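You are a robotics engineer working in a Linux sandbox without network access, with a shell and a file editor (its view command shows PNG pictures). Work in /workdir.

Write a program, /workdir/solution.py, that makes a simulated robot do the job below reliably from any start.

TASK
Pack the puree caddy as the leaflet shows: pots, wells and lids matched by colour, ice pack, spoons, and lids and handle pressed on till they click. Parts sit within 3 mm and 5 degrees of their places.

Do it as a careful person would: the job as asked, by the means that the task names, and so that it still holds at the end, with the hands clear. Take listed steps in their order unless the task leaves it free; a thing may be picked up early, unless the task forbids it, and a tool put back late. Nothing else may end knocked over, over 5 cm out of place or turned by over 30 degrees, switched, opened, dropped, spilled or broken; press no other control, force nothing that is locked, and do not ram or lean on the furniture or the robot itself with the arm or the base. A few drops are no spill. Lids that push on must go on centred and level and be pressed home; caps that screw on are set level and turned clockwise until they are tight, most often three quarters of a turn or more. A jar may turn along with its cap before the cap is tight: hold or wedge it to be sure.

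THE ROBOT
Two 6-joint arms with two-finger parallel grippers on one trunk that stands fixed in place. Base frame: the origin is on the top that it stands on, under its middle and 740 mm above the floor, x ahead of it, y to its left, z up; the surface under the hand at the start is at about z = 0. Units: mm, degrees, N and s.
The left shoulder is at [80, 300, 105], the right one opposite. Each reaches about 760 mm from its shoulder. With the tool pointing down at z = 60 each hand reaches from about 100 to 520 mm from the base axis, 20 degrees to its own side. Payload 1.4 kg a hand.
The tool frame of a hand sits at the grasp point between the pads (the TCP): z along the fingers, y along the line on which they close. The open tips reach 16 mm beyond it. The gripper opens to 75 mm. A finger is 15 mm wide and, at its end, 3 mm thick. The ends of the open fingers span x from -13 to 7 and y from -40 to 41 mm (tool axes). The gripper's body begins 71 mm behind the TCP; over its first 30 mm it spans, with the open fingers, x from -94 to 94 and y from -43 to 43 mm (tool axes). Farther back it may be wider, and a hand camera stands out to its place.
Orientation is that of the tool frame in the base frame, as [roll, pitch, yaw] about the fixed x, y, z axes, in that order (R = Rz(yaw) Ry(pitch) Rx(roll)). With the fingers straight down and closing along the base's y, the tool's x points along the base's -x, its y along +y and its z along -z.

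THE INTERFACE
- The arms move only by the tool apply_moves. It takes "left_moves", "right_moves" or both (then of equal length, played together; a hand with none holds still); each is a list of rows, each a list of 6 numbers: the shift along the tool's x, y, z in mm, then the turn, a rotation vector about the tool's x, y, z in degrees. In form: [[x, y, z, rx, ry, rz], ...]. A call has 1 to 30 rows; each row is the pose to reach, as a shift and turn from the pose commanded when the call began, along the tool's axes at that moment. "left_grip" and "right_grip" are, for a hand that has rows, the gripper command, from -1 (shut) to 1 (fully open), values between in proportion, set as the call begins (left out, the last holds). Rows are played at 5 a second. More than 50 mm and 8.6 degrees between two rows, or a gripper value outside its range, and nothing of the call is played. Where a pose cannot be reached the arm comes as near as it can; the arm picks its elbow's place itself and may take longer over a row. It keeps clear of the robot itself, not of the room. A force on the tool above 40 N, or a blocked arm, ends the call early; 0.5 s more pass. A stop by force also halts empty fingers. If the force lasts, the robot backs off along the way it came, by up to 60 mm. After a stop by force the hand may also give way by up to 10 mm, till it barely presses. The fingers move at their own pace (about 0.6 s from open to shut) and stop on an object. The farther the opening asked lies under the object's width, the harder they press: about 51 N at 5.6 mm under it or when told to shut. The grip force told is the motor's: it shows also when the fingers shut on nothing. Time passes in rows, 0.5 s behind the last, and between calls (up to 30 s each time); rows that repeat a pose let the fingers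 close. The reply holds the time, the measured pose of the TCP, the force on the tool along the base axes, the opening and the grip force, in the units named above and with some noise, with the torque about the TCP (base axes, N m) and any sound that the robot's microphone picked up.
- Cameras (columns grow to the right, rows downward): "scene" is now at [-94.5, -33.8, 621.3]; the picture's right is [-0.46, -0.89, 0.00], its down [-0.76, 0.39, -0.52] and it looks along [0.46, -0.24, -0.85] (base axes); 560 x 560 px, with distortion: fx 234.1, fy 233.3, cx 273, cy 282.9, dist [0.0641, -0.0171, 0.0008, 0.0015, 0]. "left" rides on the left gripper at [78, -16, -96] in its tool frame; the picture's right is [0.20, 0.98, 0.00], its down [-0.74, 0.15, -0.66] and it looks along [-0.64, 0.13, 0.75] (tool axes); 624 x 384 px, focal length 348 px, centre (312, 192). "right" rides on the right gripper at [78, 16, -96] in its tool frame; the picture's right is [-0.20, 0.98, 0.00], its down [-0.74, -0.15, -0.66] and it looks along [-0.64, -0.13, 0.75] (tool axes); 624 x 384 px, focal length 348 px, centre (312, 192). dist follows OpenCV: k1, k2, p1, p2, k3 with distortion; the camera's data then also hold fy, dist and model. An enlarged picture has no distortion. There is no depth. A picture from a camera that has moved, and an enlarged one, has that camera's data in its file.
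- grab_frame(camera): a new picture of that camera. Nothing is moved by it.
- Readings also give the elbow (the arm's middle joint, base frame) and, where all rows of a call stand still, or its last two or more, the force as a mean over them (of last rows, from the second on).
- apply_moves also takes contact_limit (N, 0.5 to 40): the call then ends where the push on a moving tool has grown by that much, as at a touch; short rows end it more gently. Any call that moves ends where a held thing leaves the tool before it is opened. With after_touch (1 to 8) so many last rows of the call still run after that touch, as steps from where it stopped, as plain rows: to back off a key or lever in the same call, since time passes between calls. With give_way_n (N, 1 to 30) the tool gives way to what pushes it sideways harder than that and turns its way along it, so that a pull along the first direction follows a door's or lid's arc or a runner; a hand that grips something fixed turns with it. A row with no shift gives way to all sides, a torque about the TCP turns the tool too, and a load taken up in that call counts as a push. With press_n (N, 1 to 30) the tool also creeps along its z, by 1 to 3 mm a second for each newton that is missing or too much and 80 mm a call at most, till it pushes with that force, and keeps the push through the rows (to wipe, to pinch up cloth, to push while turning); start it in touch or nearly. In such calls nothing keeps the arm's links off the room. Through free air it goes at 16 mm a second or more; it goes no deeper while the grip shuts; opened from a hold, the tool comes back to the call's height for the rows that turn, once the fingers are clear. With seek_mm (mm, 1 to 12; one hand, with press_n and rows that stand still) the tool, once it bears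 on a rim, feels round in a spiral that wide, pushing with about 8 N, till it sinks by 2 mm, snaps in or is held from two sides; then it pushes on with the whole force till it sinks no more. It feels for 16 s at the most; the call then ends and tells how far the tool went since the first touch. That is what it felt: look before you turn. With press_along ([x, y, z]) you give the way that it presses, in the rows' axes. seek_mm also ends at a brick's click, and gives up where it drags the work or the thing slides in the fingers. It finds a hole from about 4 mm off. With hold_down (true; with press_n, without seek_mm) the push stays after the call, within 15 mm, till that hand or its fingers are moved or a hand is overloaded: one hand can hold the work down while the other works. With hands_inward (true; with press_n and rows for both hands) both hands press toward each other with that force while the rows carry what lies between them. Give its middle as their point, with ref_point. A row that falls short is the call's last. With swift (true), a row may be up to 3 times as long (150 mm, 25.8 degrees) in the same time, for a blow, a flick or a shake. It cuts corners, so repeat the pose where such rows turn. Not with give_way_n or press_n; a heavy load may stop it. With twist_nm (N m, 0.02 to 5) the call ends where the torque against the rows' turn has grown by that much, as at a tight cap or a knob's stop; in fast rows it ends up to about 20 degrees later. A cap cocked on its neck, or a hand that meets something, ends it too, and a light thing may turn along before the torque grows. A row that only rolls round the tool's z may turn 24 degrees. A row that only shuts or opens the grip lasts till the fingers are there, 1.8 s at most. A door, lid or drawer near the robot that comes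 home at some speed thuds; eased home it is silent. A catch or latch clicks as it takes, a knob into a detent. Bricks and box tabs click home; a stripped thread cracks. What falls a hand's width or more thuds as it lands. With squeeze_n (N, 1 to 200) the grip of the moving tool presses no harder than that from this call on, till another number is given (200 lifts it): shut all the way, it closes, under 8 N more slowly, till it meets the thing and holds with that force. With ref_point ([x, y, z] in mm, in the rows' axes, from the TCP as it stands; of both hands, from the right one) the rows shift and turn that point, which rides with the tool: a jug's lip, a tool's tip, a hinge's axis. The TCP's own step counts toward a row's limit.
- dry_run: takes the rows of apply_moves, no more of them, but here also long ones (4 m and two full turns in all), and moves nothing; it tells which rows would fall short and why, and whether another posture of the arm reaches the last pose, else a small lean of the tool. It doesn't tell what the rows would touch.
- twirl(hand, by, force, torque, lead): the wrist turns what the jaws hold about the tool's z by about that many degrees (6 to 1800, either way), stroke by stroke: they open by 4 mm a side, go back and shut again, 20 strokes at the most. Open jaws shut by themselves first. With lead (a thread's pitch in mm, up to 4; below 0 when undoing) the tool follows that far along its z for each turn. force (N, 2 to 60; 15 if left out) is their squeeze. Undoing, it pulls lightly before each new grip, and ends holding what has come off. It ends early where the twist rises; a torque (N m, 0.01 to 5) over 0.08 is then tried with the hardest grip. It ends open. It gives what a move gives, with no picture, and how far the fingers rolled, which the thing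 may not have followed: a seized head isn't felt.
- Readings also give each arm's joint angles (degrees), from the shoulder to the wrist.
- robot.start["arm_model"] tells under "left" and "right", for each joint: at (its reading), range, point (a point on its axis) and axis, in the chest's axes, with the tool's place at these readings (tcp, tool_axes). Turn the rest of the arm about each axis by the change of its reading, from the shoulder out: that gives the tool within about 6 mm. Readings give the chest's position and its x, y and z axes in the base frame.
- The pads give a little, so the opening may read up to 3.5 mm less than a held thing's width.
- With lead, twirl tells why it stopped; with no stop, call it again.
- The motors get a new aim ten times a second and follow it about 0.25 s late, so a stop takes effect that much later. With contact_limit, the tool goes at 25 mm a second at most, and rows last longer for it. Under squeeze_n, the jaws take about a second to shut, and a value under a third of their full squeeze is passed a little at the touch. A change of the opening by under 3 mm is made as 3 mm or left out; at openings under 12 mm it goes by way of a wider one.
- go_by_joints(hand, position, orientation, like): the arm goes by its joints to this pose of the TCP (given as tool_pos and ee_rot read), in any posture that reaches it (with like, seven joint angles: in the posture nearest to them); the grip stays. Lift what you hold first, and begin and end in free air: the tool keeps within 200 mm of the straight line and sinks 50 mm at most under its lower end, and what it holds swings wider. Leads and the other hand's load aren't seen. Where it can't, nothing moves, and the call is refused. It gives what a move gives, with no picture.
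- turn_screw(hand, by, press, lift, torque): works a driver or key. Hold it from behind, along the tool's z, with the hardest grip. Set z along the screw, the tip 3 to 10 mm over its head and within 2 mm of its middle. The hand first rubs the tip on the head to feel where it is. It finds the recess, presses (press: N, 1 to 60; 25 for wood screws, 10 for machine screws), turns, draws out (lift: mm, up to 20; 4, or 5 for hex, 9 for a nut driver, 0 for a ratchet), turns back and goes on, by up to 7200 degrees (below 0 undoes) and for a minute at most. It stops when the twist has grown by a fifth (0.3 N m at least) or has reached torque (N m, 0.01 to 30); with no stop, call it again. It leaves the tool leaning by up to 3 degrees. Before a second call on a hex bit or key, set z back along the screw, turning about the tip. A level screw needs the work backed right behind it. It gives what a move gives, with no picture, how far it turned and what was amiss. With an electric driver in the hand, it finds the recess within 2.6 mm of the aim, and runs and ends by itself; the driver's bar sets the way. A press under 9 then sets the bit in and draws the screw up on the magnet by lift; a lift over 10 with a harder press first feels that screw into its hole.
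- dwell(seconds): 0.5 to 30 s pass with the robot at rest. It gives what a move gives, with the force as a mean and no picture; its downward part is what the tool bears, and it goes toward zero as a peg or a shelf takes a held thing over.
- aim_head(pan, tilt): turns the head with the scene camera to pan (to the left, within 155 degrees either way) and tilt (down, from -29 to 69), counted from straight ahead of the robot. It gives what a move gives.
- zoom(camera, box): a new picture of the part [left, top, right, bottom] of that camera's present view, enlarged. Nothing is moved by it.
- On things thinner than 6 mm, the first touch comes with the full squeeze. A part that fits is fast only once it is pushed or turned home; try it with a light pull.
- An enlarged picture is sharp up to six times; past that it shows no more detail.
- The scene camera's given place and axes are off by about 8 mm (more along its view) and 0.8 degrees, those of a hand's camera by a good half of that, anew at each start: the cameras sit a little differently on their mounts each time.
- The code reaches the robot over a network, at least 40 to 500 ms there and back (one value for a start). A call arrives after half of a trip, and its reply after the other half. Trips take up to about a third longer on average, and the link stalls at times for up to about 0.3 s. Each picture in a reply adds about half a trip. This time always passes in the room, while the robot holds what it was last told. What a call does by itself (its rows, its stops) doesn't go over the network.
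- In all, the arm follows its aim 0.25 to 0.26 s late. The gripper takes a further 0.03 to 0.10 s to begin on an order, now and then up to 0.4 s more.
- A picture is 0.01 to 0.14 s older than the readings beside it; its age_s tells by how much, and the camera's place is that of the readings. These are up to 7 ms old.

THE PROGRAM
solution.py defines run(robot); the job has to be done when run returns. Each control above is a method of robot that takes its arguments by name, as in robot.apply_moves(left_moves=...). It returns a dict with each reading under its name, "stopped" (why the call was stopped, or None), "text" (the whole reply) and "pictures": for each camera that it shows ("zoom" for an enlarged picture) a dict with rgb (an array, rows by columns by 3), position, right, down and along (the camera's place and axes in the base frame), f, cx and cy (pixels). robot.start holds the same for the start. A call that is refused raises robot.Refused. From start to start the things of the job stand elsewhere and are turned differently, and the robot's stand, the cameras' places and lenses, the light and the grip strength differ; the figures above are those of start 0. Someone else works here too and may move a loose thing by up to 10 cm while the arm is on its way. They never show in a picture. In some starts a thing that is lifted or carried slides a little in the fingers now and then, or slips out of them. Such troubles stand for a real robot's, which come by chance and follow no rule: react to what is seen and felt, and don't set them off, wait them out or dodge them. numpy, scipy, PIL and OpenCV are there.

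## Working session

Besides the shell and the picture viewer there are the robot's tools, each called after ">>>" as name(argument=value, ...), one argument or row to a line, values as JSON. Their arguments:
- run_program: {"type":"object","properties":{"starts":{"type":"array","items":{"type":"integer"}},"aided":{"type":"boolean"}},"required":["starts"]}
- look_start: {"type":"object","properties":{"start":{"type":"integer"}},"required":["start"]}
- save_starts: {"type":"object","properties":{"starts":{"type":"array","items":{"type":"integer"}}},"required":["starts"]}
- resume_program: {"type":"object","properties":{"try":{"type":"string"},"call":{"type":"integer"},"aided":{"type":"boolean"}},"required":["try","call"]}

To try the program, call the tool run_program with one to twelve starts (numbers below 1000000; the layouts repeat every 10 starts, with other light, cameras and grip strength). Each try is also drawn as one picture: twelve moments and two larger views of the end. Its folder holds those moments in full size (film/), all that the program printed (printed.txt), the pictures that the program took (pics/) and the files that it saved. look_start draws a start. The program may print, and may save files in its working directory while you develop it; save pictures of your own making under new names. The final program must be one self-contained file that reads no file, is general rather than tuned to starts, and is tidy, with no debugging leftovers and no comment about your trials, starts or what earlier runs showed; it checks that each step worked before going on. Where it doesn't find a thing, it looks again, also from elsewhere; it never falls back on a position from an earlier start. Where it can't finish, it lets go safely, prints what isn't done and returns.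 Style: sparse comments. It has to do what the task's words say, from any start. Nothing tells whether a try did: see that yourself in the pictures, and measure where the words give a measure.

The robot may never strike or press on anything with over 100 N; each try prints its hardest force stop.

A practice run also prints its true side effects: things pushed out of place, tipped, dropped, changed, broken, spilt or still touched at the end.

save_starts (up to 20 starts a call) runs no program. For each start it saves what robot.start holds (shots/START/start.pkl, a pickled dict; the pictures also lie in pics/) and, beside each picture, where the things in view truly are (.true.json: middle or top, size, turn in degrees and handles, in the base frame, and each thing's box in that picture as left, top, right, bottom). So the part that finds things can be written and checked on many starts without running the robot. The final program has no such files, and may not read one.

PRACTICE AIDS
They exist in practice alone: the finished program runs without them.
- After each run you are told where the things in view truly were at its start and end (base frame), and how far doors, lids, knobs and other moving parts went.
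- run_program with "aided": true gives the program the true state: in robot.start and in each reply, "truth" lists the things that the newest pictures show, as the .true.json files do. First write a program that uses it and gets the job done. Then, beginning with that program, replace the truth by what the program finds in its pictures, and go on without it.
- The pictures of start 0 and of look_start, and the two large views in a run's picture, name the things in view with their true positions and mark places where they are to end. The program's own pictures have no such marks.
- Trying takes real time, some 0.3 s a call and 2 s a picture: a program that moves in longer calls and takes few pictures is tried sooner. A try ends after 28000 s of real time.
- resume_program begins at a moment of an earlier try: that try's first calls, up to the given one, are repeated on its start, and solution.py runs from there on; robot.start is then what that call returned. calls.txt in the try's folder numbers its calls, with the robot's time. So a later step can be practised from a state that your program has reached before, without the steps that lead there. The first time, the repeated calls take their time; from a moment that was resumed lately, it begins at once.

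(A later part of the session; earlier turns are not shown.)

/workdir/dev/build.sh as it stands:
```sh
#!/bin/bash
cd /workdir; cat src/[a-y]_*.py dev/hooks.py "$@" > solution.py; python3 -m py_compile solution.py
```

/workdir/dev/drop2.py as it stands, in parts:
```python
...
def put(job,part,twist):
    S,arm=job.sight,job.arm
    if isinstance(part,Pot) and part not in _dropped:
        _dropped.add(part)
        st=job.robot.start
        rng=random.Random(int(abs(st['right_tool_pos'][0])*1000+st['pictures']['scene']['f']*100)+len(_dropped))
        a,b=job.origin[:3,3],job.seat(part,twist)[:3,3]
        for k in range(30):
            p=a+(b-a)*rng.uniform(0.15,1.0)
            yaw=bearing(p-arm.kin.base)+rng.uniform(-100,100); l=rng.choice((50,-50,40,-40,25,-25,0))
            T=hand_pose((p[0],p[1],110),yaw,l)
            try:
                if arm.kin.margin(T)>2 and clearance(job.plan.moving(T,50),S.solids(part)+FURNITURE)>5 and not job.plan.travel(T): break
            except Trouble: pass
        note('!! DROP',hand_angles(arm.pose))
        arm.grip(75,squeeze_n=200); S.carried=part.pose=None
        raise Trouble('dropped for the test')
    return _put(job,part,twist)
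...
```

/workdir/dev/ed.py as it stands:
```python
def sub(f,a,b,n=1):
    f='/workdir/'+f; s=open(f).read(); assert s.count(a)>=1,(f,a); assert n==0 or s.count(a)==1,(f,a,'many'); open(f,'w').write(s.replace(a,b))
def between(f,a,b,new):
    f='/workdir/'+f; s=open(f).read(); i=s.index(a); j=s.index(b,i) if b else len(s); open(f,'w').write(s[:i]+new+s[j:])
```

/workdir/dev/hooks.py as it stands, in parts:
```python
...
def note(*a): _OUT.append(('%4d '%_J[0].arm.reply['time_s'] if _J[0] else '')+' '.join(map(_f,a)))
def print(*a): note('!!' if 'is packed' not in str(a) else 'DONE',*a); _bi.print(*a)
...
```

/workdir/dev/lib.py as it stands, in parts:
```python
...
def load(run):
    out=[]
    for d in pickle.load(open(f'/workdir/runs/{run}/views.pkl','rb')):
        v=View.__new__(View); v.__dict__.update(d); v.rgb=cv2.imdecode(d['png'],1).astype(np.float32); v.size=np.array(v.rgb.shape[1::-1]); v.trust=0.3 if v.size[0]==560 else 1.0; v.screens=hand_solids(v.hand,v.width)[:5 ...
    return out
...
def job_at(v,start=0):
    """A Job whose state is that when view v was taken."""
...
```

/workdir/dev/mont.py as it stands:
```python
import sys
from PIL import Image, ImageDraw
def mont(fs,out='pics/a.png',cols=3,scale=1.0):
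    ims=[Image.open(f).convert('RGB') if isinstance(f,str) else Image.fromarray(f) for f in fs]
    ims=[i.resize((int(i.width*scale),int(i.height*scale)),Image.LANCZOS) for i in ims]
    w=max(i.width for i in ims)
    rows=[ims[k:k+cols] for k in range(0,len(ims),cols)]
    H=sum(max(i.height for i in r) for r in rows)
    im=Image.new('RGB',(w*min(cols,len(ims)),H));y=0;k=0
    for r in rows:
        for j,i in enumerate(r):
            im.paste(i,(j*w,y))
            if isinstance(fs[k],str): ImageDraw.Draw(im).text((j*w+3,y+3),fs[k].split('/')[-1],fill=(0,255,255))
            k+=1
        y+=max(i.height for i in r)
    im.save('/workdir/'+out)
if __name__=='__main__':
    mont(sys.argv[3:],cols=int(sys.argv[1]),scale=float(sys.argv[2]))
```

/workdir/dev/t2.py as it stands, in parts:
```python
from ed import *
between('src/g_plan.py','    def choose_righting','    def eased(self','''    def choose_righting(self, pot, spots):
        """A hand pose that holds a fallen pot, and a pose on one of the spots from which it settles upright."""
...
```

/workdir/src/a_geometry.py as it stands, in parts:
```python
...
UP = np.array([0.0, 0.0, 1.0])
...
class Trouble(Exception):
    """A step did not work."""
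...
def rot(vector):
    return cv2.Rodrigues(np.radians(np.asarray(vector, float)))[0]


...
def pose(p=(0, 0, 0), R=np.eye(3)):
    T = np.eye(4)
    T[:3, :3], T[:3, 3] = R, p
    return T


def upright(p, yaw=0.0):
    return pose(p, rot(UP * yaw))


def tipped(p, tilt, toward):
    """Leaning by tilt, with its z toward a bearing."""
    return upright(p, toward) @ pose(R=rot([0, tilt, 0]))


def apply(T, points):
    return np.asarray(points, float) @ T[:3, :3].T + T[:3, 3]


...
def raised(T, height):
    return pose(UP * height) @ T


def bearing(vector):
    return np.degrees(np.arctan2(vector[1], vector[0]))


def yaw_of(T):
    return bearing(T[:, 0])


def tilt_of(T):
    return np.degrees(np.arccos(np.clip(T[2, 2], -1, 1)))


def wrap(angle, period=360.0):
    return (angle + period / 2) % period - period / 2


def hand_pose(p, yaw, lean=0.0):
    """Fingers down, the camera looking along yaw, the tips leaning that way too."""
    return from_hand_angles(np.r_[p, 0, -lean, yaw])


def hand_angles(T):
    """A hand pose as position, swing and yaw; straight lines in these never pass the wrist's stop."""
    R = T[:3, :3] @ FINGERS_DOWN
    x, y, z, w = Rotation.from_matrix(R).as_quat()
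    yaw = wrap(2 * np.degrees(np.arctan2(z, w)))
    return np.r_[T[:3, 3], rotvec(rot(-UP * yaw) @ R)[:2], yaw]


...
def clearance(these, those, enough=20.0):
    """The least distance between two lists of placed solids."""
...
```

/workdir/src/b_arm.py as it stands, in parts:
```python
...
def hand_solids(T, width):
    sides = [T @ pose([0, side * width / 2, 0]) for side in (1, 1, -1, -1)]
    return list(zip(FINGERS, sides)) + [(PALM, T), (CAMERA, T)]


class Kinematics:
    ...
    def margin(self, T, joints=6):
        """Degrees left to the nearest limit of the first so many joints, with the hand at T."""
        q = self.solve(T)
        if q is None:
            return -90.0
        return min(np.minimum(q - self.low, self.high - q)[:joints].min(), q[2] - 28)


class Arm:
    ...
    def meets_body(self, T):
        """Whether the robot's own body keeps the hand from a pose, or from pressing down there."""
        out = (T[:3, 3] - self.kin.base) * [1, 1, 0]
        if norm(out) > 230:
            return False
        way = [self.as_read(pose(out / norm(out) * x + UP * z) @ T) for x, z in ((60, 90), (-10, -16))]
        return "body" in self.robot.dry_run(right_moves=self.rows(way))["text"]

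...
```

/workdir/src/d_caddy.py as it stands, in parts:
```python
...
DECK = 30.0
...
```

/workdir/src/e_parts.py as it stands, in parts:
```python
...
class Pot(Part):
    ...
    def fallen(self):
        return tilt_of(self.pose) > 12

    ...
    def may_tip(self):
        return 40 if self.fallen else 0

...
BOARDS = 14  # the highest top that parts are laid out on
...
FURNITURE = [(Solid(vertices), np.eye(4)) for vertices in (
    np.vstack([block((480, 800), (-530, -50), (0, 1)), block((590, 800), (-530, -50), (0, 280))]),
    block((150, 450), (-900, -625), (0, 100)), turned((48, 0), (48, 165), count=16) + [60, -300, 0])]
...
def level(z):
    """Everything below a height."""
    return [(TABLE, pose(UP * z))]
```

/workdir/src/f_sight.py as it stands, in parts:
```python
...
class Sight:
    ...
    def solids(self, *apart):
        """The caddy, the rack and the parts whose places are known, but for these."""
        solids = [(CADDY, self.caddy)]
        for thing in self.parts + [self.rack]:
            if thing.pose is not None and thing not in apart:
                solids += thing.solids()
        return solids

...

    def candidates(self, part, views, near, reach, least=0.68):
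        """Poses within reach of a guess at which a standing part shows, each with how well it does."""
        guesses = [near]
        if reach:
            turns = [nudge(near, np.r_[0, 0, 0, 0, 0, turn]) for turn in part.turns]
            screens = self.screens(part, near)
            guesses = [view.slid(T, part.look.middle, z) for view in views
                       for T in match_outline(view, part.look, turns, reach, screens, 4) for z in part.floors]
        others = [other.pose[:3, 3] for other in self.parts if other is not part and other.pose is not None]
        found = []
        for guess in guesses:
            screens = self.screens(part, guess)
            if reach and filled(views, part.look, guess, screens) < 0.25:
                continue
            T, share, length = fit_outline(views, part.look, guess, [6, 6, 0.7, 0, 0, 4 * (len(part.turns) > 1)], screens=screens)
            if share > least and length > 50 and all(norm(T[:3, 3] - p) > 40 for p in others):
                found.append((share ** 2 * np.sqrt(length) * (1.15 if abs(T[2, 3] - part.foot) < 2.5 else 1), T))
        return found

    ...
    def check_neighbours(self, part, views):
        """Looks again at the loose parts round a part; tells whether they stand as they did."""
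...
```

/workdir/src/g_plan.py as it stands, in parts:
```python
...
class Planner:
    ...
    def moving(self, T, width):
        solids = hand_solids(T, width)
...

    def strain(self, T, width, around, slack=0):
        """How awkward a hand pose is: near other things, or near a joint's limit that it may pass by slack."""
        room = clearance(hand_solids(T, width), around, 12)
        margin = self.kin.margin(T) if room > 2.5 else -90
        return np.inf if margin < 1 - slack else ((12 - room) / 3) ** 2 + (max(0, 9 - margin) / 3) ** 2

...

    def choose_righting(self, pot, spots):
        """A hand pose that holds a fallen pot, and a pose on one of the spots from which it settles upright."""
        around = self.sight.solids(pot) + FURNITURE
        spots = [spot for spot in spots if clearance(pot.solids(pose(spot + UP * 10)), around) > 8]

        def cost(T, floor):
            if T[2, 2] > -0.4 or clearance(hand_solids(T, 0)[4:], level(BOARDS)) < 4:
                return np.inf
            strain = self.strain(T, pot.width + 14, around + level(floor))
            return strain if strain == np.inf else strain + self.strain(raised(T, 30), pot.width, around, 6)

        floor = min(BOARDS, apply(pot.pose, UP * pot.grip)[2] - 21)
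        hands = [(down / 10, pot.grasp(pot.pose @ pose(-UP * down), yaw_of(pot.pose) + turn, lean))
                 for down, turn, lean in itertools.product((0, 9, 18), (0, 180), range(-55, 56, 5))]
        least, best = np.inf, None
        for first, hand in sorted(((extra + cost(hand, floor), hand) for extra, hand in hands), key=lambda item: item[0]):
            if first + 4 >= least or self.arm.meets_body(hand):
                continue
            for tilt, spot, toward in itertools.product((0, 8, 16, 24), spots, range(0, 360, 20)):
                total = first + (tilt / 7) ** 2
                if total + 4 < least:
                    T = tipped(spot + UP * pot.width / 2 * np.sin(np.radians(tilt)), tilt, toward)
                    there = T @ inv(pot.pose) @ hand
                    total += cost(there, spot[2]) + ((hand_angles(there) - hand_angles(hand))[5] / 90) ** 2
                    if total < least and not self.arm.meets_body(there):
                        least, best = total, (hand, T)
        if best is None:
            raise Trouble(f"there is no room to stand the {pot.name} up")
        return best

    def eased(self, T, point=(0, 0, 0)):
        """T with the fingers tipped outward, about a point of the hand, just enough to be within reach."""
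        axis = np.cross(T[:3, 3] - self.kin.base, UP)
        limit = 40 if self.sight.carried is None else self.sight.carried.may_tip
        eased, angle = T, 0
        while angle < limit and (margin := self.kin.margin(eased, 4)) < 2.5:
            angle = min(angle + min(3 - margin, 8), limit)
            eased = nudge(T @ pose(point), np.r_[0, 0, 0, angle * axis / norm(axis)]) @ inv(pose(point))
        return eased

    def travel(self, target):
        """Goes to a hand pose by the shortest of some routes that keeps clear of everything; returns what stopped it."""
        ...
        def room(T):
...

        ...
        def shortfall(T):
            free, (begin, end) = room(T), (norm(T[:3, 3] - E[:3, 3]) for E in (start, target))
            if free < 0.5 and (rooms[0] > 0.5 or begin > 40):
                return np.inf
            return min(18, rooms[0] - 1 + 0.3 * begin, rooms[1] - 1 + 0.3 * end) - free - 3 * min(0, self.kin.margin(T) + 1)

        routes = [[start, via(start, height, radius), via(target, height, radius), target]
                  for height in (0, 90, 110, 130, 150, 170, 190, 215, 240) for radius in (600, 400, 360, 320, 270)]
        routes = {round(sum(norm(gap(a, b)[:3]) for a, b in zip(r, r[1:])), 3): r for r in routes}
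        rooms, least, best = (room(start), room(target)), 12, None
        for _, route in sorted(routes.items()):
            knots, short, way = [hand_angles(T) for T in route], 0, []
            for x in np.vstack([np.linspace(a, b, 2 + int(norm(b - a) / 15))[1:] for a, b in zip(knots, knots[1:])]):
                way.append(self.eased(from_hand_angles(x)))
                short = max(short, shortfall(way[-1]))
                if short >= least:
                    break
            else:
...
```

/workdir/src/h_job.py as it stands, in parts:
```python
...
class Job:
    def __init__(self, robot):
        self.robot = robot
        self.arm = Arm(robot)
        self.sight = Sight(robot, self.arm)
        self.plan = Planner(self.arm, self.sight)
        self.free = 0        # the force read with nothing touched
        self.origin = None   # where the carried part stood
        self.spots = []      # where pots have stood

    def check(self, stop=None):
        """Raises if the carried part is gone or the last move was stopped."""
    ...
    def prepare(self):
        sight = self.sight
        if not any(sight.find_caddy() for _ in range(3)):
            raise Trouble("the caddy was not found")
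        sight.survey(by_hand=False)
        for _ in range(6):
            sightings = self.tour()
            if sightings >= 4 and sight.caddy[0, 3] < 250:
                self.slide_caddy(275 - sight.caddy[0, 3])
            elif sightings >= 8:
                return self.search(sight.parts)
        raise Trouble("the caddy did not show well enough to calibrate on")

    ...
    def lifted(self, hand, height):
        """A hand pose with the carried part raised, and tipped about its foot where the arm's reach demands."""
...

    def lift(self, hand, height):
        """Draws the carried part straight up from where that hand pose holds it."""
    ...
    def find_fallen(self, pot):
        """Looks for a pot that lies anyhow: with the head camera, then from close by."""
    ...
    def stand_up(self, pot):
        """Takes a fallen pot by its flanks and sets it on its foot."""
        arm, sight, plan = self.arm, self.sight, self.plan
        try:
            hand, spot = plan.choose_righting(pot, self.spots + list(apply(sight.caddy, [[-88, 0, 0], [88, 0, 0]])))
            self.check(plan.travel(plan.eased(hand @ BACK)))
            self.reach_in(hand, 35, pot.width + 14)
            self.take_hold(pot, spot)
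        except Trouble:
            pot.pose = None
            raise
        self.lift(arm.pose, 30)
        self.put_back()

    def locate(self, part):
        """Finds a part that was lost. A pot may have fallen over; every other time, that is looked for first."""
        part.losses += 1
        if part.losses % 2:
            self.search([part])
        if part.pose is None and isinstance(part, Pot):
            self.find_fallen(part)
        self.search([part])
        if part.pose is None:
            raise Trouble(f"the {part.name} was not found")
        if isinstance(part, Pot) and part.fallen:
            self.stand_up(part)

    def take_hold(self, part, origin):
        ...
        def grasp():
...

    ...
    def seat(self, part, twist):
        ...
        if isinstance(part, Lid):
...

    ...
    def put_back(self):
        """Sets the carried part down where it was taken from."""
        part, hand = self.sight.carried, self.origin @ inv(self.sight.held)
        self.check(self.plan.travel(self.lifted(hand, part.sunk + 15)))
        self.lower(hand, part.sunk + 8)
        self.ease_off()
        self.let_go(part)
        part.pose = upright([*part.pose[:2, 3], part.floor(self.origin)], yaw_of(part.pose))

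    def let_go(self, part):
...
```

```bash
cd /workdir; for s in 5 6 0 2 8; do echo "## $s"; grep -v "measure_held\|caddy_views\|survey\|  lower\|  inspect\| spot\|for the test\| == " runs/034_start$s/notes.txt | cut -c1-150; done
```

```text
## 5
  62 cal [275.7,-236.8,30.] -92.47 16 [-0.3,5.1]
  89 !! Trying again: the carrot pot is not between the fingers.
  99 !! moved carrot pot [45.7,-42.4,-3.,1.]
 103 !! moved ice pack [3.1,-1.7,-0.8,-5.]
 137 !! DROP [345.2,-101.9,108.2,-0.7,0.4,10.2]
 196 !! fallen 4 [368.4,-54.6,40.8,93.4,53.2]
 196 !! Trying again: there is no room to stand the carrot pot up.
 228 !! fallen 4 [368.4,-54.6,40.,94.1,53.5]
 228 !! Trying again: there is no room to stand the carrot pot up.
 286 !! fallen 4 [368.4,-54.7,40.2,93.5,54.2]
 286 !! Trying again: there is no room to stand the carrot pot up.
 318 !! fallen 4 [368.6,-55.,41.1,93.1,52.1]
 318 !! Trying again: there is no room to stand the carrot pot up.
 376 !! fallen 4 [368.5,-54.7,40.,93.6,53.1]
 376 !! Trying again: there is no room to stand the carrot pot up.
 382 !! FAILED the carrot pot could not be packed
 382 DONE
## 6
  52 cal [297.5,-242.3,30.] -89.74 16 [15.,2.3]
  94 !! DROP [344.3,-187.3,108.2,-0.5,-23.9,-26.3]
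 139 !! fallen 4 None
 157 !! fallen 4 None
 176 !! fallen 4 None
 204 !! Trying again: the carrot pot was not found.
 208 !! SHORT move [' row 2 (row 2: joint 4 at its end (1 is at the shoulder); short by 5.0 mm and 0.0 degrees)'] [242.,-499.8,165.4,0.2,-0.9,-20.5]
 226 !! fallen 4 None
 245 !! fallen 4 [350.2,-204.6,41.9,52.5,-65.7]
 245 !! righting [357.3,-220.4,57.8,0.,0.,114.3] [297.1,-154.3,33.5] 8.00 [301.2,-155.8,79.7,-0.,44.5,160.]
 280 !! lower False [2.1,-1.4,-5.3,-0.5,-1.3,-0.2] [-0.3,-0.5,4.3]
 354 !! DROP [330.3,-242.6,109.5,-0.6,-38.9,-60.5]
 404 !! fallen 4 [349.2,-287.8,41.5,56.7,-82.3]
 404 !! righting [350.8,-299.8,56.4,0.,0.,-82.3] [344.2,71.3,16.4] 8.00 [344.2,71.3,58.1,-0.,-48.7,40.]
 445 !! lower False [0.9,1.3,-5.4,0.1,-0.1,0.2] [-2.,-4.,1.1]
 522 !! DROP [260.9,-175.1,109.3,-0.2,-0.2,2.4]
 576 !! lower False [-0.1,0.2,8.8,0.,-0.1,-0.] [4.6,-0.6,13.8]
 596 !! lower False [0.4,-0.5,9.2,0.1,-0.1,-0.3] [4.3,1.5,14.]
 622 !! lower False [-0.8,0.1,8.9,0.1,0.1,0.1] [3.4,2.,14.7]
 638 !! lower False [0.2,0.1,9.4,0.,-0.,-0.1] [4.3,1.2,17.2]
 655 !! lower False [-0.6,-0.3,9.3,-0.1,0.,0.3] [1.,0.,16.4]
 673 !! lower False [0.7,0.8,9.,0.4,-0.3,-0.] [3.9,1.8,16.1]
 701 !! lower False [-0.9,0.3,9.,0.5,0.1,-0.] [3.2,1.3,17.5]
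 720 !! lower False [0.9,-0.1,9.7,-0.,-0.3,-0.] [4.6,1.,14.1]
 726 !! Trying again: the plum pot would not go home.
 740 !! lower False [0.1,0.9,9.3,0.1,-0.1,0.2] [4.7,0.,14.9]
 762 !! lower False [0.1,0.1,9.4,0.,-0.1,0.2] [4.,1.3,17.8]
 783 !! lower False [-0.6,0.,9.3,0.5,0.2,0.1] [2.9,2.2,16.9]
 807 !! lower False [0.8,-0.1,9.9,0.1,-0.2,-0.1] [3.2,0.7,13.1]
 830 !! lower False [-0.4,0.2,8.9,0.3,-0.,-0.] [4.7,0.5,17.5]
 850 !! lower False [1.,0.7,9.4,0.6,-0.5,-0.] [3.7,2.9,18.2]
 868 !! lower False [-0.3,1.3,8.3,0.4,0.3,-0.1] [-0.1,-0.2,14.1]
 890 !! lower False [0.3,-0.7,10.2,-0.3,-0.2,0.2] [5.7,-0.3,13.3]
 895 !! Trying again: the plum pot would not go home.
 911 !! lower False [-0.,0.2,8.9,0.,-0.1,0.2] [3.8,2.,18.5]
 929 !! lower False [-0.4,-0.,9.2,0.,0.1,-0.1] [4.4,0.8,16.7]
 950 !! lower False [-0.3,-0.1,9.,0.,0.2,-0.] [3.6,1.,15.2]
 972 !! lower False [0.6,-0.3,9.7,-0.1,-0.4,0.3] [3.6,1.4,13.7]
 990 !! lower False [0.1,0.1,9.1,0.,-0.1,0.3] [4.,0.5,15.4]
1009 !! lower False [0.7,0.8,8.4,0.3,-0.2,-0.] [4.5,2.,20.3]
1027 !! lower False [-0.2,0.3,9.,0.3,0.,0.1] [3.6,2.2,14.9]
1048 !! lower False [0.8,-0.5,9.2,-0.2,-0.3,0.1] [3.4,-0.8,13.6]
1054 !! Trying again: the plum pot would not go home.
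1069 !! lower False [0.1,-0.3,8.7,-0.1,0.,0.1] [0.9,0.2,13.8]
1088 !! lower False [0.1,0.1,9.2,-0.1,0.,-0.2] [3.4,1.6,15.]
1112 !! lower False [-0.5,-0.3,9.3,0.1,0.,0.1] [3.,1.6,14.8]
1136 !! lower False [0.5,-0.1,9.8,-0.1,-0.1,-0.1] [1.6,1.1,12.6]
1160 !! lower False [-1.1,0.4,8.8,0.,0.2,0.4] [3.,-0.9,18.3]
1178 !! lower False [0.2,0.8,8.1,0.4,-0.3,0.1] [1.2,-0.3,18.6]
1196 !! lower False [-0.5,0.1,8.9,0.3,0.4,-0.2] [3.3,2.6,17.2]
1217 !! lower False [0.8,-0.3,9.4,-0.,-0.1,0.2] [3.6,0.8,18.]
1222 !! Trying again: the plum pot would not go home.
1244 !! lower False [0.2,0.4,9.2,0.1,-0.,-0.] [3.,1.4,13.6]
1267 !! lower False [0.2,0.5,8.8,0.2,-0.2,-0.1] [2.5,0.,20.1]
1287 !! lower False [-0.4,0.2,8.7,0.2,0.1,-0.] [-1.3,-0.6,14.]
1309 !! lower False [0.4,0.2,9.3,-0.1,-0.4,-0.] [3.8,1.8,15.1]
1326 !! lower False [0.1,0.,9.2,-0.1,-0.,0.1] [2.2,0.3,13.9]
1347 !! lower False [-0.2,0.5,8.9,-0.,0.1,0.1] [3.5,0.4,14.6]
1369 !! lower False [-0.3,-0.1,8.6,0.3,0.1,-0.] [3.3,3.1,17.5]
1391 !! lower False [1.3,-0.8,10.,-0.3,-0.3,-0.] [2.2,0.5,14.8]
1396 !! Trying again: the plum pot would not go home.
1412 !! lower False [-0.4,0.5,9.3,0.,0.,0.3] [-0.2,-1.,13.9]
1433 !! lower False [0.3,0.8,9.4,0.2,-0.2,-0.1] [4.,0.9,16.6]
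1454 !! lower False [0.3,0.8,9.3,0.3,0.,-0.2] [4.,1.7,17.4]
1476 !! lower False [0.1,0.2,9.2,0.,-0.1,0.] [4.3,0.5,13.9]
1497 !! lower False [-0.3,0.3,9.1,0.,-0.1,0.1] [2.8,-0.5,14.3]
1519 !! lower False [0.6,0.2,8.7,0.4,-0.1,-0.1] [4.3,2.9,15.8]
1540 !! lower False [-0.5,0.9,9.5,0.3,0.3,-0.1] [3.1,3.5,14.5]
1567 !! lower False [0.8,-0.2,9.8,-0.2,-0.3,0.] [2.8,-1.1,15.5]
1572 !! Trying again: the plum pot would not go home.
1572 !! FAILED the plum pot could not be packed
1572 DONE
## 0
  63 cal [278.9,-243.4,30.] -91.48 16 [-1.1,3.6]
 111 !! DROP [326.3,-118.9,109.4,-0.4,0.2,24.4]
 171 !! fallen 4 [310.2,-103.9,32.1,68.2,85.1]
 171 !! righting [311.4,-89.8,44.,0.,5.,85.1] [314.3,66.3,17.1] 8.00 [314.2,66.3,58.1,-0.,-55.2,-20.]
 291 !! DROP [287.7,-185.,107.7,0.6,24.1,112.4]
 352 !! fallen 4 [256.6,-137.4,54.6,89.9,159.8]
 352 !! righting [234.3,-129.2,55.5,0.,-50.,-20.2] [234.1,-33.9,13.4] 0.00 [233.2,-33.9,60.1,-0.,39.9,-180.]
 377 !! Trying again: there is no free way for the hand.
 377 !! Trying again: there is no free way for the hand.
 377 !! Trying again: there is no free way for the hand.
 377 !! Trying again: there is no free way for the hand.
 377 !! Trying again: there is no free way for the hand.
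 377 !! Trying again: there is no free way for the hand.
 377 !! FAILED the pea pot could not be packed
 377 DONE
## 2
  53 cal [279.,-234.4,30.] -93.45 16 [1.7,-14.1]
  85 !! DROP [330.9,-156.8,109.7,0.3,-48.6,87.7]
 139 !! fallen 4 [331.6,-138.7,64.1,48.5,-92.]
 139 !! righting [331.1,-153.6,81.7,-0.,45.,-92.] [319.1,53.9,13.4] 0.00 [315.8,53.9,59.2,0.,-3.5,0.]
 267 !! SHORT move [' row 15 (row 15: joint 4 at its end (1 is at the shoulder); short by 4.0 mm and 6.0 degrees)'] [223.1,-83.4,97.3,-0.,21.2,87.7]
 269 !! SHORT move [' row 1 (row 1: joint 4 at its end (1 is at the shoulder); short by 7.0 mm and 0.0 degrees)'] [224.,-81.7,99.,-0.3,20.7,87.7]
 273 !! DROP [289.3,-187.,107.3,-0.1,-48.3,88.3]
 302 !! moved pea pot None
 320 !! fallen 4 [279.5,-198.6,52.7,90.6,-91.1]
 320 !! Trying again: there is no room to stand the pea pot up.
 342 !! moved pea pot None
 360 !! fallen 4 [279.3,-198.8,53.1,90.9,-91.]
 360 !! Trying again: there is no room to stand the pea pot up.
 383 !! moved pea pot None
 401 !! fallen 4 [279.6,-198.7,52.6,88.5,-91.4]
 401 !! Trying again: there is no room to stand the pea pot up.
 424 !! moved pea pot None
 442 !! fallen 4 [279.5,-198.2,52.9,90.8,-90.6]
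 442 !! Trying again: there is no room to stand the pea pot up.
 494 !! fallen 4 [279.3,-198.9,52.7,90.1,-90.8]
 494 !! Trying again: there is no room to stand the pea pot up.
 521 !! fallen 4 [279.4,-197.8,52.5,91.6,-91.]
 521 !! Trying again: there is no room to stand the pea pot up.
 526 !! FAILED the pea pot could not be packed
 526 DONE
## 8
  49 cal [306.8,-238.2,30.] -94.68 16 [7.2,-6.6]
  79 !! STOP stopped in row 6 (right hand): the held thing left the tool; the commanded pose is now the measured one [314.3,-20.7,147.8] [1.6,2.4,1.1]
  82 !! DROP [356.4,-90.4,112.,-0.2,-0.3,56.1]
  86 !! SHORT move [' row 2 (row 2: joint 4 at its end (1 is at the shoulder); short by 8.0 mm and 0.0 degrees)'] [356.1,-90.2,122.6,-0.3,-0.5,56.2]
 110 !! Trying again: there is no free way for the hand.
 147 !! Trying again: there is no free way for the hand.
 177 !! Trying again: there is no free way for the hand.
 212 !! Trying again: there is no free way for the hand.
 242 !! Trying again: there is no free way for the hand.
 276 !! Trying again: there is no free way for the hand.
 276 !! FAILED the carrot pot could not be packed
 276 DONE
```

```bash
cd /workdir; sed -n 1,40p runs/034_start8/notes.txt | cut -c1-220; echo; awk '$1>=520 && $1<=600' runs/034_start6/notes.txt | cut -c1-220
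```

```text
   0 survey cart[343,63,14,-123] peat[247,-22,14,-102] plut[331,-33,14,-82] bant[258,73,14,-61] oradNone gred[327,-434,9,-96] purd[242,-432,9,-96] yeld[325,-530,9,-96] icek[436,3,4,-97] farn[396,-524,11,-91] nean[397,-44
  49 cal [306.8,-238.2,30.] -94.68 16 [7.2,-6.6]
  49 survey cart[348,64,14,-122] peat[254,-23,14,-101] plut[339,-32,14,-81] bant[264,72,14,-60] oradNone gred[344,-433,9,-95] purd[259,-433,9,-95] yeld[344,-529,9,-95] icek[443,6,4,-96] farn[415,-521,11,-90] nean[415,-44
  54 survey cart[348,64,14,-122] peat[254,-23,14,-101] plut[339,-32,14,-81] bant[264,72,14,-60] orad[259,-529,9,-95] gred[344,-433,9,-95] purd[259,-433,9,-95] yeld[344,-529,9,-95] icek[443,6,4,-96] farn[415,-521,11,-90] 
  56 == carrot pot [348.3,64.,13.8] -121.68 yaw 38 lean 10 twist 0
  75 !!measure_held [2.2,0.2,-1.9,-0.4,1.4,-0.]
  79 !! STOP stopped in row 6 (right hand): the held thing left the tool; the commanded pose is now the measured one [314.3,-20.7,147.8] [1.6,2.4,1.1] 25.50
  82 !! DROP [356.4,-90.4,112.,-0.2,-0.3,56.1]
  84 !! Trying again: dropped for the test.
  86 !! SHORT move [' row 2 (row 2: joint 4 at its end (1 is at the shoulder); short by 8.0 mm and 0.0 degrees)'] [356.1,-90.2,122.6,-0.3,-0.5,56.2]
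  88 survey cart[328,29,14,-134] peat[254,-23,14,-101] plut[340,-32,13,-81] bant[264,72,14,-60] orad[259,-529,9,-95] gred[344,-433,9,-95] purd[259,-433,9,-95] yeld[344,-529,9,-95] icek[445,7,3,-96] farn[415,-521,11,-90] 
  88 == carrot pot [328.4,28.7,13.8] -133.68 yaw 66 lean 5 twist 0
 110   measure_held [-0.4,-0.4,0.2,-0.3,-0.5,-0.]
 110 !! Trying again: there is no free way for the hand.
 120   lower True [-0.2,-0.,-0.3,0.,0.1,-0.] [3.5,4.9,6.4]
 127 == carrot pot [330.1,28.3,13.7] -133.69 yaw 66 lean 5 twist 0
 147   measure_held [0.1,-0.2,0.2,-0.3,-0.4,0.]
 147 !! Trying again: there is no free way for the hand.
 157   lower True [0.5,0.4,-0.1,-0.,-0.4,0.1] [4.3,4.1,6.]
 163 == carrot pot [329.6,28.5,13.6] -133.63 yaw 66 lean 5 twist 0
 177   measure_held [-0.9,-0.,1.,-0.3,-0.5,-0.]
 177 !! Trying again: there is no free way for the hand.
 187   lower True [0.6,0.8,-1.3,-0.,-0.1,0.1] [2.8,1.9,8.7]
 193 == carrot pot [331.5,28.,13.8] -133.55 yaw 66 lean 5 twist 0
 212   measure_held [-0.1,-0.1,-0.3,-0.3,-0.4,-0.]
 212 !! Trying again: there is no free way for the hand.
 218   lower True [-1.9,-1.8,0.4,-0.5,0.3,-0.] [3.6,4.1,6.]
 225 == carrot pot [329.2,26.8,13.8] -133.57 yaw 66 lean 5 twist 0
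 242   measure_held [0.4,-0.2,0.1,-0.4,-0.3,-0.]
 242 !! Trying again: there is no free way for the hand.
 252   lower True [-0.3,-0.9,-0.3,-0.1,-0.,-0.1] [4.3,3.8,8.]
 258 == carrot pot [330.2,26.7,13.6] -133.69 yaw 66 lean 5 twist 0
 276   measure_held [-0.9,0.8,0.1,-0.5,-0.5,-0.]
 276 !! Trying again: there is no free way for the hand.
 276 !! FAILED the carrot pot could not be packed
 276 DONE

 522 !! DROP [260.9,-175.1,109.3,-0.2,-0.2,2.4]
 524 !! Trying again: dropped for the test.
 529 survey cart[348,-201,6,-90] peat[348,-283,6,-90] plut[272,-177,14,-117] bant[259,78,13,-59] orad[244,-529,9,-90] gred[328,-432,9,-90] purd[243,-433,8,-90] yeld[329,-528,9,-90] icek[441,17,3,-94] farn[398,-438,11,-90
 529 == plum pot [272.,-176.8,14.1] -116.75 yaw 3 lean 0 twist 0
 552 !!measure_held [8.8,-0.6,-14.4,-0.4,-1.4,-0.]
 557   caddy_views [0.,-0.1,0.,-0.,0.8,0.1,0.,0.1,-0.]
 557   measure_held [0.4,1.5,-0.1,-0.4,0.8,1.]
 576 !! lower False [-0.1,0.2,8.8,0.,-0.1,-0.] [4.6,-0.6,13.8]
 583   caddy_views [-0.,-0.,0.,0.5,0.3,-0.4,-0.,-0.,-0.1]
 583   measure_held [0.,-1.,-0.3,-0.3,0.1,-0.]
 596 !! lower False [0.4,-0.5,9.2,0.1,-0.1,-0.3] [4.3,1.5,14.]
```

View /workdir/runs/034_start8/film.png

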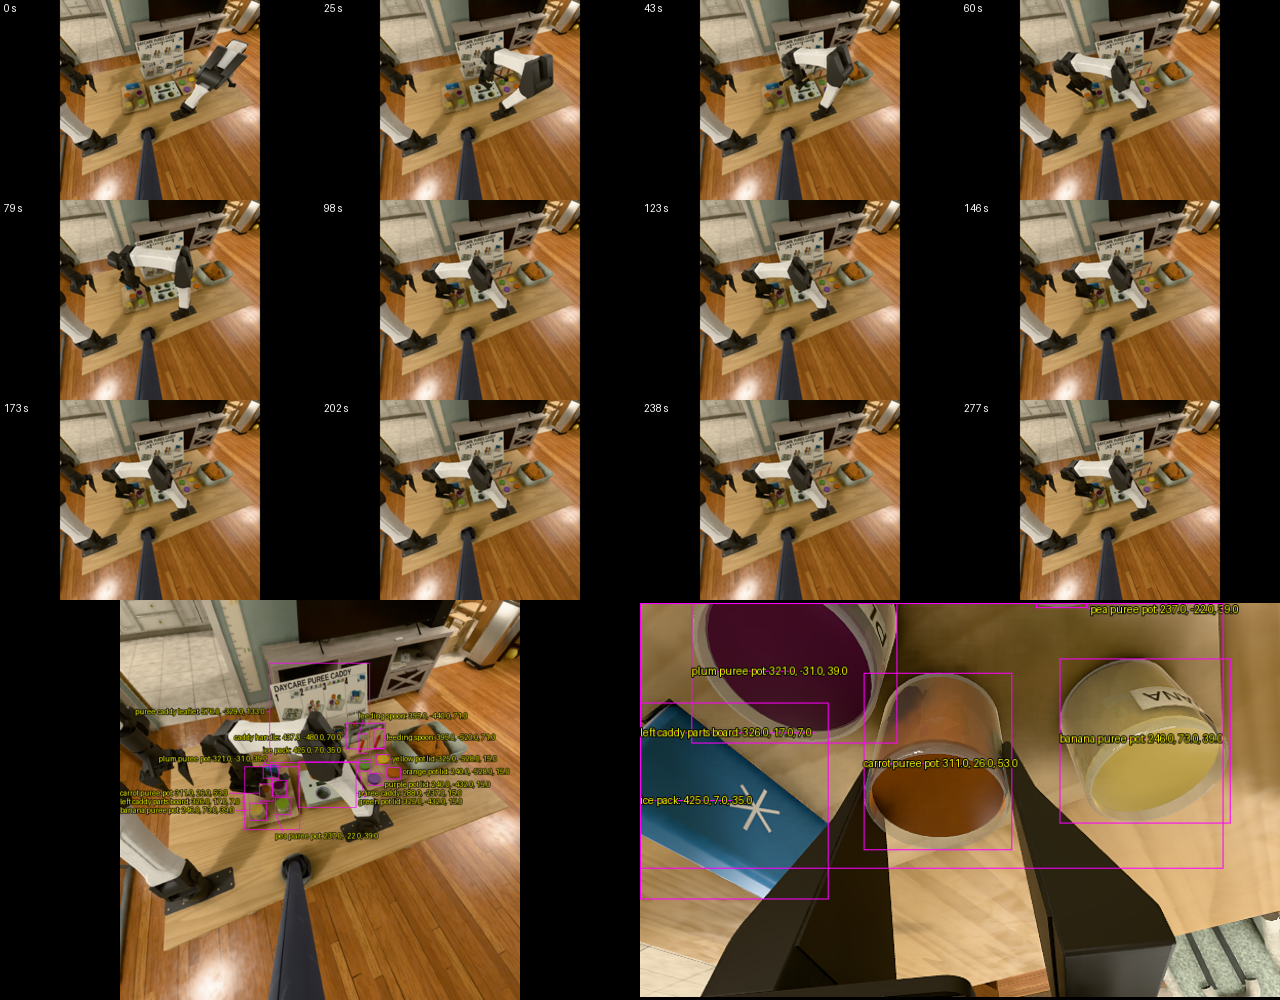

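```bash
cd /workdir/dev && cat > /tmp/e5.py <<'EOF'
from ed import *
between('src/g_plan.py','    def choose_righting(self, pot, spots):','    def eased(','''    def choose_righting(self, pot, spots):
        """A hand pose that holds a fallen pot by its flanks, and a pose on one of the spots from which it settles upright.

        A pot that is hemmed in is held by its ends instead, to be laid down in the open with its mouth toward the arm.
        """
        around = self.sight.solids(pot) + FURNITURE

        def cost(T, floor):
            if T[2, 2] > -0.4 or clearance(hand_solids(T, 0)[4:], level(BOARDS)) < 4:
                return np.inf
            strain = self.strain(T, pot.width + 14, around + level(floor))
            return strain if strain == np.inf else strain + self.strain(raised(T, 30), pot.width, around, 6)

        def rests(tilts):
            for tilt, spot, toward in itertools.product(tilts, spots, range(0, 360, 20)):
                T = tipped(spot, tilt, toward) @ pose(-pot.flank.middle)
                T = raised(T, spot[2] - pot.floor(T))
                if clearance(pot.solids(raised(T, 10)), around) > 8 and (tilt < 90 or spot[2] < DECK - 5):
                    yield (tilt / 7 if tilt < 90 else wrap(toward - bearing(self.kin.base - spot)) / 30) ** 2, T

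        flanks = [(down / 10, pot.grasp(pot.pose @ pose(-UP * down), yaw_of(pot.pose) + turn, lean))
                  for down, turn, lean in itertools.product((0, 9, 18), (0, 180), range(-55, 56, 5))]
        ends = [(abs(lean) / 10, pot.pose @ pose(UP * pot.height / 2, rot([0, -90, 0])) @ hand_pose(UP * 20, turn, lean))
                for turn, lean in itertools.product((90, -90), range(-30, 31, 10))]
        floor = min(BOARDS, apply(pot.pose, UP * pot.grip)[2] - 21)
        for hands, tilts in ((flanks, (0, 8, 16, 24)), (ends, (90,))):
            least, best, places = np.inf, None, list(rests(tilts))
            for first, hand in sorted(((extra + cost(hand, floor), hand) for extra, hand in hands), key=lambda item: item[0]):
                if first + 4 >= least or self.arm.meets_body(hand):
                    continue
                for extra, T in places:
                    there = T @ inv(pot.pose) @ hand
                    total = first + extra + ((hand_angles(there) - hand_angles(hand))[5] / 90) ** 2
                    total += cost(there, pot.floor(T)) if total + 4 < least else np.inf
                    if total < least and not self.arm.meets_body(there):
                        least, best = total, (hand, T)
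            if best is not None:
                return best
        raise Trouble(f"there is no room to stand the {pot.name} up")

''')
sub('src/g_plan.py','''        margin = self.kin.margin(T) if room > 2.5 else -90
''','''        margin = self.kin.margin(T) if room > 2.5 and abs(hand_angles(T)[5]) < 170 else -90
''')
sub('src/g_plan.py','''            if free < 0.5 and (rooms[0] > 0.5 or begin > 40):
                return np.inf
            return min(18, rooms[0] - 1 + 0.3 * begin, rooms[1] - 1 + 0.3 * end) - free - 3 * min(0, self.kin.margin(T) + 1)
''','''            if free < 0.5 and (rooms[0] > 0.5 or begin > 40) or (margin := self.kin.margin(T)) < -5:
                return np.inf
            return min(18, rooms[0] - 1 + 0.3 * begin, rooms[1] - 1 + 0.3 * end) - free - 3 * min(0, margin + 1)
''')
sub('src/g_plan.py','(room(start), room(target)), 12, None','(room(start), room(target)), np.inf, None')
sub('src/f_sight.py','''            if share > least and length > 50 and all(norm(T[:3, 3] - p) > 40 for p in others):
''','''            if share > least and length > 50 and all(norm(T[:3, 3] - p) > 40 for p in others) and self.may_stand(part, T):
''')
sub('src/f_sight.py','''    def candidates(self, part''','''    def may_stand(self, part, T):
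        """Whether a pose is beside the caddy, on it, or in one of its seats."""
        p = apply(inv(self.caddy), T[:3, 3])
        return abs(p[0]) > 118 or abs(p[1]) > 85 or p[2] > -6 or any(norm(p - other.seat[:3, 3]) < 10 for other in self.parts)

    def candidates(self, part''')
sub('src/f_sight.py','def may_stand(self, part, T)','def may_stand(self, T)')
sub('src/f_sight.py','self.may_stand(part, T)','self.may_stand(T)')
sub('src/h_job.py','''        self.lift(arm.pose, 30)
        self.put_back()
''','''        self.lift(arm.pose, 30)
        self.put_back()
        if tilt_of(spot) > 45:
            self.find_fallen(pot)
''')
sub('src/h_job.py','''        if isinstance(part, Pot) and part.fallen:
            self.stand_up(part)
''','''        for _ in range(2):
            if isinstance(part, Pot) and part.pose is not None and part.fallen:
                self.stand_up(part)
''')
EOF
PYTHONPATH=. python3 /tmp/e5.py; sed -n '/def find_fallen/,/def take_hold/p' ../src/h_job.py
```

```text
    def find_fallen(self, pot):
        """Looks for a pot that lies anyhow: with the head camera, then from close by."""
        sight = self.sight
        for lookout in LOOKOUTS[:3]:
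            self.visit(self.plan.eased(hand_pose(*lookout)))
            for view, pot.pose in sight.spot_fallen(pot):
                over, views = apply(pot.pose, pot.flank.middle) * [1, 1, 0] + UP * 135, [view]
                for turn in (-60, 0, 60):
                    if self.visit(self.plan.eased(hand_pose(over, bearing(over - self.arm.kin.base) + turn))):
                        views.append(sight.hand_view())
                pot.pose = sight.measure_fallen(pot, views)
                if pot.pose is not None:
                    sight.check_neighbours(pot, views)
                    return

    def stand_up(self, pot):
        """Takes a fallen pot by its flanks and sets it on its foot."""
        arm, sight, plan = self.arm, self.sight, self.plan
        try:
            hand, spot = plan.choose_righting(pot, self.spots + list(apply(sight.caddy, [[-88, 0, 0], [88, 0, 0]])))
            self.check(plan.travel(plan.eased(hand @ BACK)))
            self.reach_in(hand, 35, pot.width + 14)
            self.take_hold(pot, spot)
        except Trouble:
            pot.pose = None
            raise
        self.lift(arm.pose, 30)
        self.put_back()
        if tilt_of(spot) > 45:
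            self.find_fallen(pot)

    def locate(self, part):
        """Finds a part that was lost. A pot may have fallen over; every other time, that is looked for first."""
        part.losses += 1
        if part.losses % 2:
            self.search([part])
        if part.pose is None and isinstance(part, Pot):
            self.find_fallen(part)
        self.search([part])
        if part.pose is None:
            raise Trouble(f"the {part.name} was not found")
        for _ in range(2):
            if isinstance(part, Pot) and part.pose is not None and part.fallen:
                self.stand_up(part)

    def take_hold(self, part, origin):
```

```bash
cd /workdir/dev && cat > /tmp/e6.py <<'EOF'
from ed import *
sub('src/h_job.py','''        if tilt_of(spot) > 45:
            self.find_fallen(pot)
''','')
sub('src/h_job.py','''        for _ in range(2):
            if isinstance(part, Pot) and part.pose is not None and part.fallen:
                self.stand_up(part)
''','')
sub('src/h_job.py','''        for _ in range(6):
            if part.pose is None:
                self.locate(part)
''','''        for _ in range(8):
            if part.pose is None:
                self.locate(part)
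            if isinstance(part, Pot) and part.fallen:
                self.stand_up(part)
                continue
''')
sub('src/h_job.py','''        part.pose = upright([*part.pose[:2, 3], part.floor(self.origin)], yaw_of(part.pose))
''','''        foot = [*part.pose[:2, 3], part.floor(self.origin)]
        part.pose = upright(foot, yaw_of(part.pose)) if tilt_of(self.origin) < 45 else None
''')
sub('src/h_job.py','''        """Takes a fallen pot by its flanks and sets it on its foot."""''','''        """Sets a fallen pot on its foot or, for want of room, first lays it elsewhere."""''')
sub('src/h_job.py','''        """Sets the carried part down where it was taken from."""''','''        """Sets the carried part down outside its seat."""''')
sub('src/h_job.py','''# where the carried part stood''','''# where the carried part may be put back''')
EOF
PYTHONPATH=. python3 /tmp/e6.py; cat > t.py <<'EOF'
from lib import *
import time
for run,name,st,mid,tilt,tow,spots in (('033_start5','carrot pot',5,[338.8,-92.8,32.2],65,142,[[319.4,66.5,13.8]]),('033_start1','pea pot',1,[293,-167.4,54.4],90,-112,[[340,56,13.5],[257.6,-42.4,14]]),('033_start6','carrot pot',6,[373.6,-96.5,35.2],45,-72,[[343,72,13.5]]),
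  ('034_start5','carrot pot',5,[368.4,-54.6,40.5],93,53,[[319.4,66.5,13.8],[365,24,12]]),('034_start2','pea pot',2,[279.5,-198.6,52.7],90.6,-91,[[319,54,13.4],[234,-41,14]]),('034_start0','pea pot',0,[256.6,-137.4,54.6],90,160,[[314,66,13.4],[234,-34,14]])):
    vs=load(run); j=job_at(vs[-1],st); j.arm.meets_body=lambda T:False; j.sight.carried=None
    pot=j.P[name]; pot.pose=tipped(mid,tilt,tow)@pose(-pot.flank.middle)
    j.sight.check_neighbours(pot,vs[-3:])
    t=time.time()
    try:
        sp=list(np.array(spots))+list(apply(j.sight.caddy, [[-88, 0, 0], [88, 0, 0]]))
        h,T=j.plan.choose_righting(pot,sp)
        print(run,hand_angles(h),T[:3,3],tilt_of(T).round(),hand_angles(T@inv(pot.pose)@h),round(time.time()-t,1))
        if tilt_of(T)>45:
            pot.pose=T; h,T=j.plan.choose_righting(pot,sp); print('    then',hand_angles(h),T[:3,3],tilt_of(T).round(),hand_angles(T@inv(pot.pose)@h))
    except Trouble as e: print(run,e,time.time()-t)
# the tight route
vs=load('034_start8'); v=vs[-1]; j=job_at(v,8); j.arm.reset_command=lambda:0; pot=j.sight.carried; pot.pose=v.hand@v.held
def mv(*w):
    print(np.array([np.r_[hand_angles(T),clearance(j.plan.moving(T,50),j.sight.solids(pot)),j.arm.kin.margin(T)] for T in w]).round()); return 'x'
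j.arm.move=mv
j.plan.travel(j.lifted(j.seat(pot,0)@inv(v.held),36))
EOF
python3 t.py
```

```text
033_start5 [323.25 -80.65  44.53   0.    -5.   -38.  ] [ 281.2  -151.72   33.48] 8.0 [ 279.4  -148.59   79.52    0.     52.    -60.  ] 0.3
033_start1 [ 292.25 -169.25   74.4    -0.     -0.    -22.  ] [275.22 -27.62  39.  ] 90.0 [256.07 -43.69  59.     0.    -0.   -50.  ] 0.3
    then [239.48 -57.61  40.41  -0.   -45.    40.  ] [257.6 -42.4  14. ] 0.0 [256.27 -41.92  60.66  -0.    45.   160.  ]
033_start6 [ 376.24 -104.62   51.98    0.    -15.    -72.  ] [339.99  70.91  16.98] 8.0 [339.92  70.88  58.29  -0.   -52.    20.  ] 0.4
034_start5 [370.23 -52.17  60.37   3.02  -9.99 142.74] [330.9   86.42  38.8 ] 90.0 [318.4   64.77  58.8   -0.   -10.   -30.  ] 0.2
    then [316.98  62.32  42.06  -0.   -25.    60.  ] [ 277.9  -158.13   40.17] 24.0 [ 279.35 -149.92   66.92    0.     41.   -100.  ]
034_start2 [ 279.46 -200.81   72.68    0.6     0.     -1.  ] [336.62  68.78  38.4 ] 90.0 [317.47  52.71  58.4    0.     0.   -50.  ] 0.3
    then [314.92  50.58  40.78  -0.   -35.    40.  ] [228.04 -38.83  20.89] 16.0 [233.23 -40.72  48.77  -0.    39.   160.  ]
034_start0 [ 234.27 -129.27   55.52    0.    -50.    -20.  ] [ 276.56 -331.39   30.  ] 0.0 [ 276.1  -332.18   76.76    0.     40.   -120.  ] 1.6
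[[ 324.   18.   86.    0.   -5.   67.    5.    8.]
 [ 320.   13.   98.    0.   -5.   67.    1.    6.]
 [ 316.    8.  110.    0.   -5.   67.    1.    4.]
 [ 319.   -6.  110.    0.   -5.   69.    1.    6.]
 [ 322.  -21.  110.    0.   -5.   72.    1.    7.]
 [ 324.  -35.  110.    0.   -5.   74.    1.    8.]
 [ 327.  -49.  110.    0.   -5.   77.    1.    9.]
 [ 330.  -63.  110.    0.   -5.   80.    1.    9.]
 [ 333.  -77.  110.    0.   -5.   82.    1.   10.]
 [ 336.  -91.  110.    0.   -5.   85.    7.   10.]
 [ 339. -105.  110.    0.   -5.   87.   20.   10.]
 [ 342. -119.  110.    0.   -5.   90.   20.   11.]
 [ 345. -133.  110.    0.   -5.   93.   20.   11.]
 [ 348. -147.  110.    0.   -5.   95.   20.   11.]
 [ 351. -161.  110.    0.   -5.   98.   20.   11.]
 [ 354. -175.  110.    0.   -5.  100.   20.   10.]
 [ 357. -189.  110.    0.   -5.  103.   20.   10.]
 [ 360. -203.  110.    0.   -5.  106.   20.   10.]
 [ 360. -203.   99.    0.   -5.  106.   20.   12.]
 [ 360. -203.   88.    0.   -5.  106.   12.   15.]]
```

```bash
cd /workdir/dev && cat > t2.py <<'EOF'
from lib import *
vs=load('034_start8'); v=vs[-1]; j=job_at(v,8); j.arm.reset_command=lambda:0; pot=j.sight.carried; pot.pose=v.hand@v.held
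print(hand_angles(v.hand), pot.pose[:3,3], j.P['plum pot'].pose[:3,3])
for z in range(0,90,10):
    T=raised(v.hand,z); print(T[2,3].round(),clearance(j.plan.moving(T,50),j.sight.solids(pot)),j.arm.kin.margin(T))
EOF
python3 t2.py
```

```text
[328.55  23.28  73.47   0.26  -4.94  66.56] [330.27  25.52  27.49] [341.74 -32.07  12.66]
73.0 8.868411647021663 9.127160372536892
83.0 8.868411647021958 6.733892855338993
93.0 8.868411647021539 4.23452852933687
103.0 8.86841164702211 1.6039784047469539
113.0 10.117437353852214 -1.1951501763632706
123.0 17.312774242028738 -4.222657362335667
133.0 20.0 -7.586146834787854
143.0 20.0 -11.513908861251196
153.0 20.0 -16.740733002368373
```

```bash
cd /workdir/dev && python3 - <<'EOF'
from ed import *
sub('src/e_parts.py','return tilt_of(self.pose) > 12','return tilt_of(self.pose) > 14')
sub('src/e_parts.py','return 40 if self.fallen else 0','return 40 if self.fallen else 10')
sub('dev/drop2.py',"if arm.kin.margin(T)>2 and","if S.carried and arm.kin.margin(T)>2 and")
sub('dev/drop2.py',"note('!! DROP'","job.check(); note('!! DROP'")
EOF
python3 t.py | tail -22; ./build.sh dev/drop2.py
```

```text
 [ 329.   23.  102.    0.   -6.   67.    9.    4.]
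 [ 329.   23.  116.   -1.  -10.   67.   13.    7.]
 [ 329.   23.  130.   -2.  -13.   67.   20.    9.]
 [ 331.    9.  130.   -2.  -11.   69.   20.    8.]
 [ 333.   -5.  130.   -2.   -9.   72.   20.    6.]
 [ 334.  -19.  130.   -1.   -7.   74.   20.    5.]
 [ 336.  -33.  130.   -1.   -6.   76.   20.    4.]
 [ 338.  -48.  130.    0.   -5.   79.   20.    3.]
 [ 340.  -62.  130.    0.   -5.   81.   20.    3.]
 [ 342.  -76.  130.    0.   -5.   84.   20.    4.]
 [ 344.  -90.  130.    0.   -5.   86.   20.    5.]
 [ 346. -104.  130.    0.   -5.   89.   20.    5.]
 [ 348. -118.  130.    0.   -5.   91.   20.    6.]
 [ 350. -132.  130.    0.   -5.   93.   20.    6.]
 [ 352. -147.  130.    0.   -5.   96.   20.    6.]
 [ 354. -161.  130.    0.   -5.   98.   20.    6.]
 [ 356. -175.  130.    0.   -5.  101.   20.    6.]
 [ 358. -189.  130.    0.   -5.  103.   20.    6.]
 [ 360. -203.  130.    0.   -5.  106.   20.    5.]
 [ 360. -203.  116.    0.   -5.  106.   20.    9.]
 [ 360. -203.  102.    0.   -5.  106.   20.   12.]
 [ 360. -203.   88.    0.   -5.  106.   12.   15.]]
```

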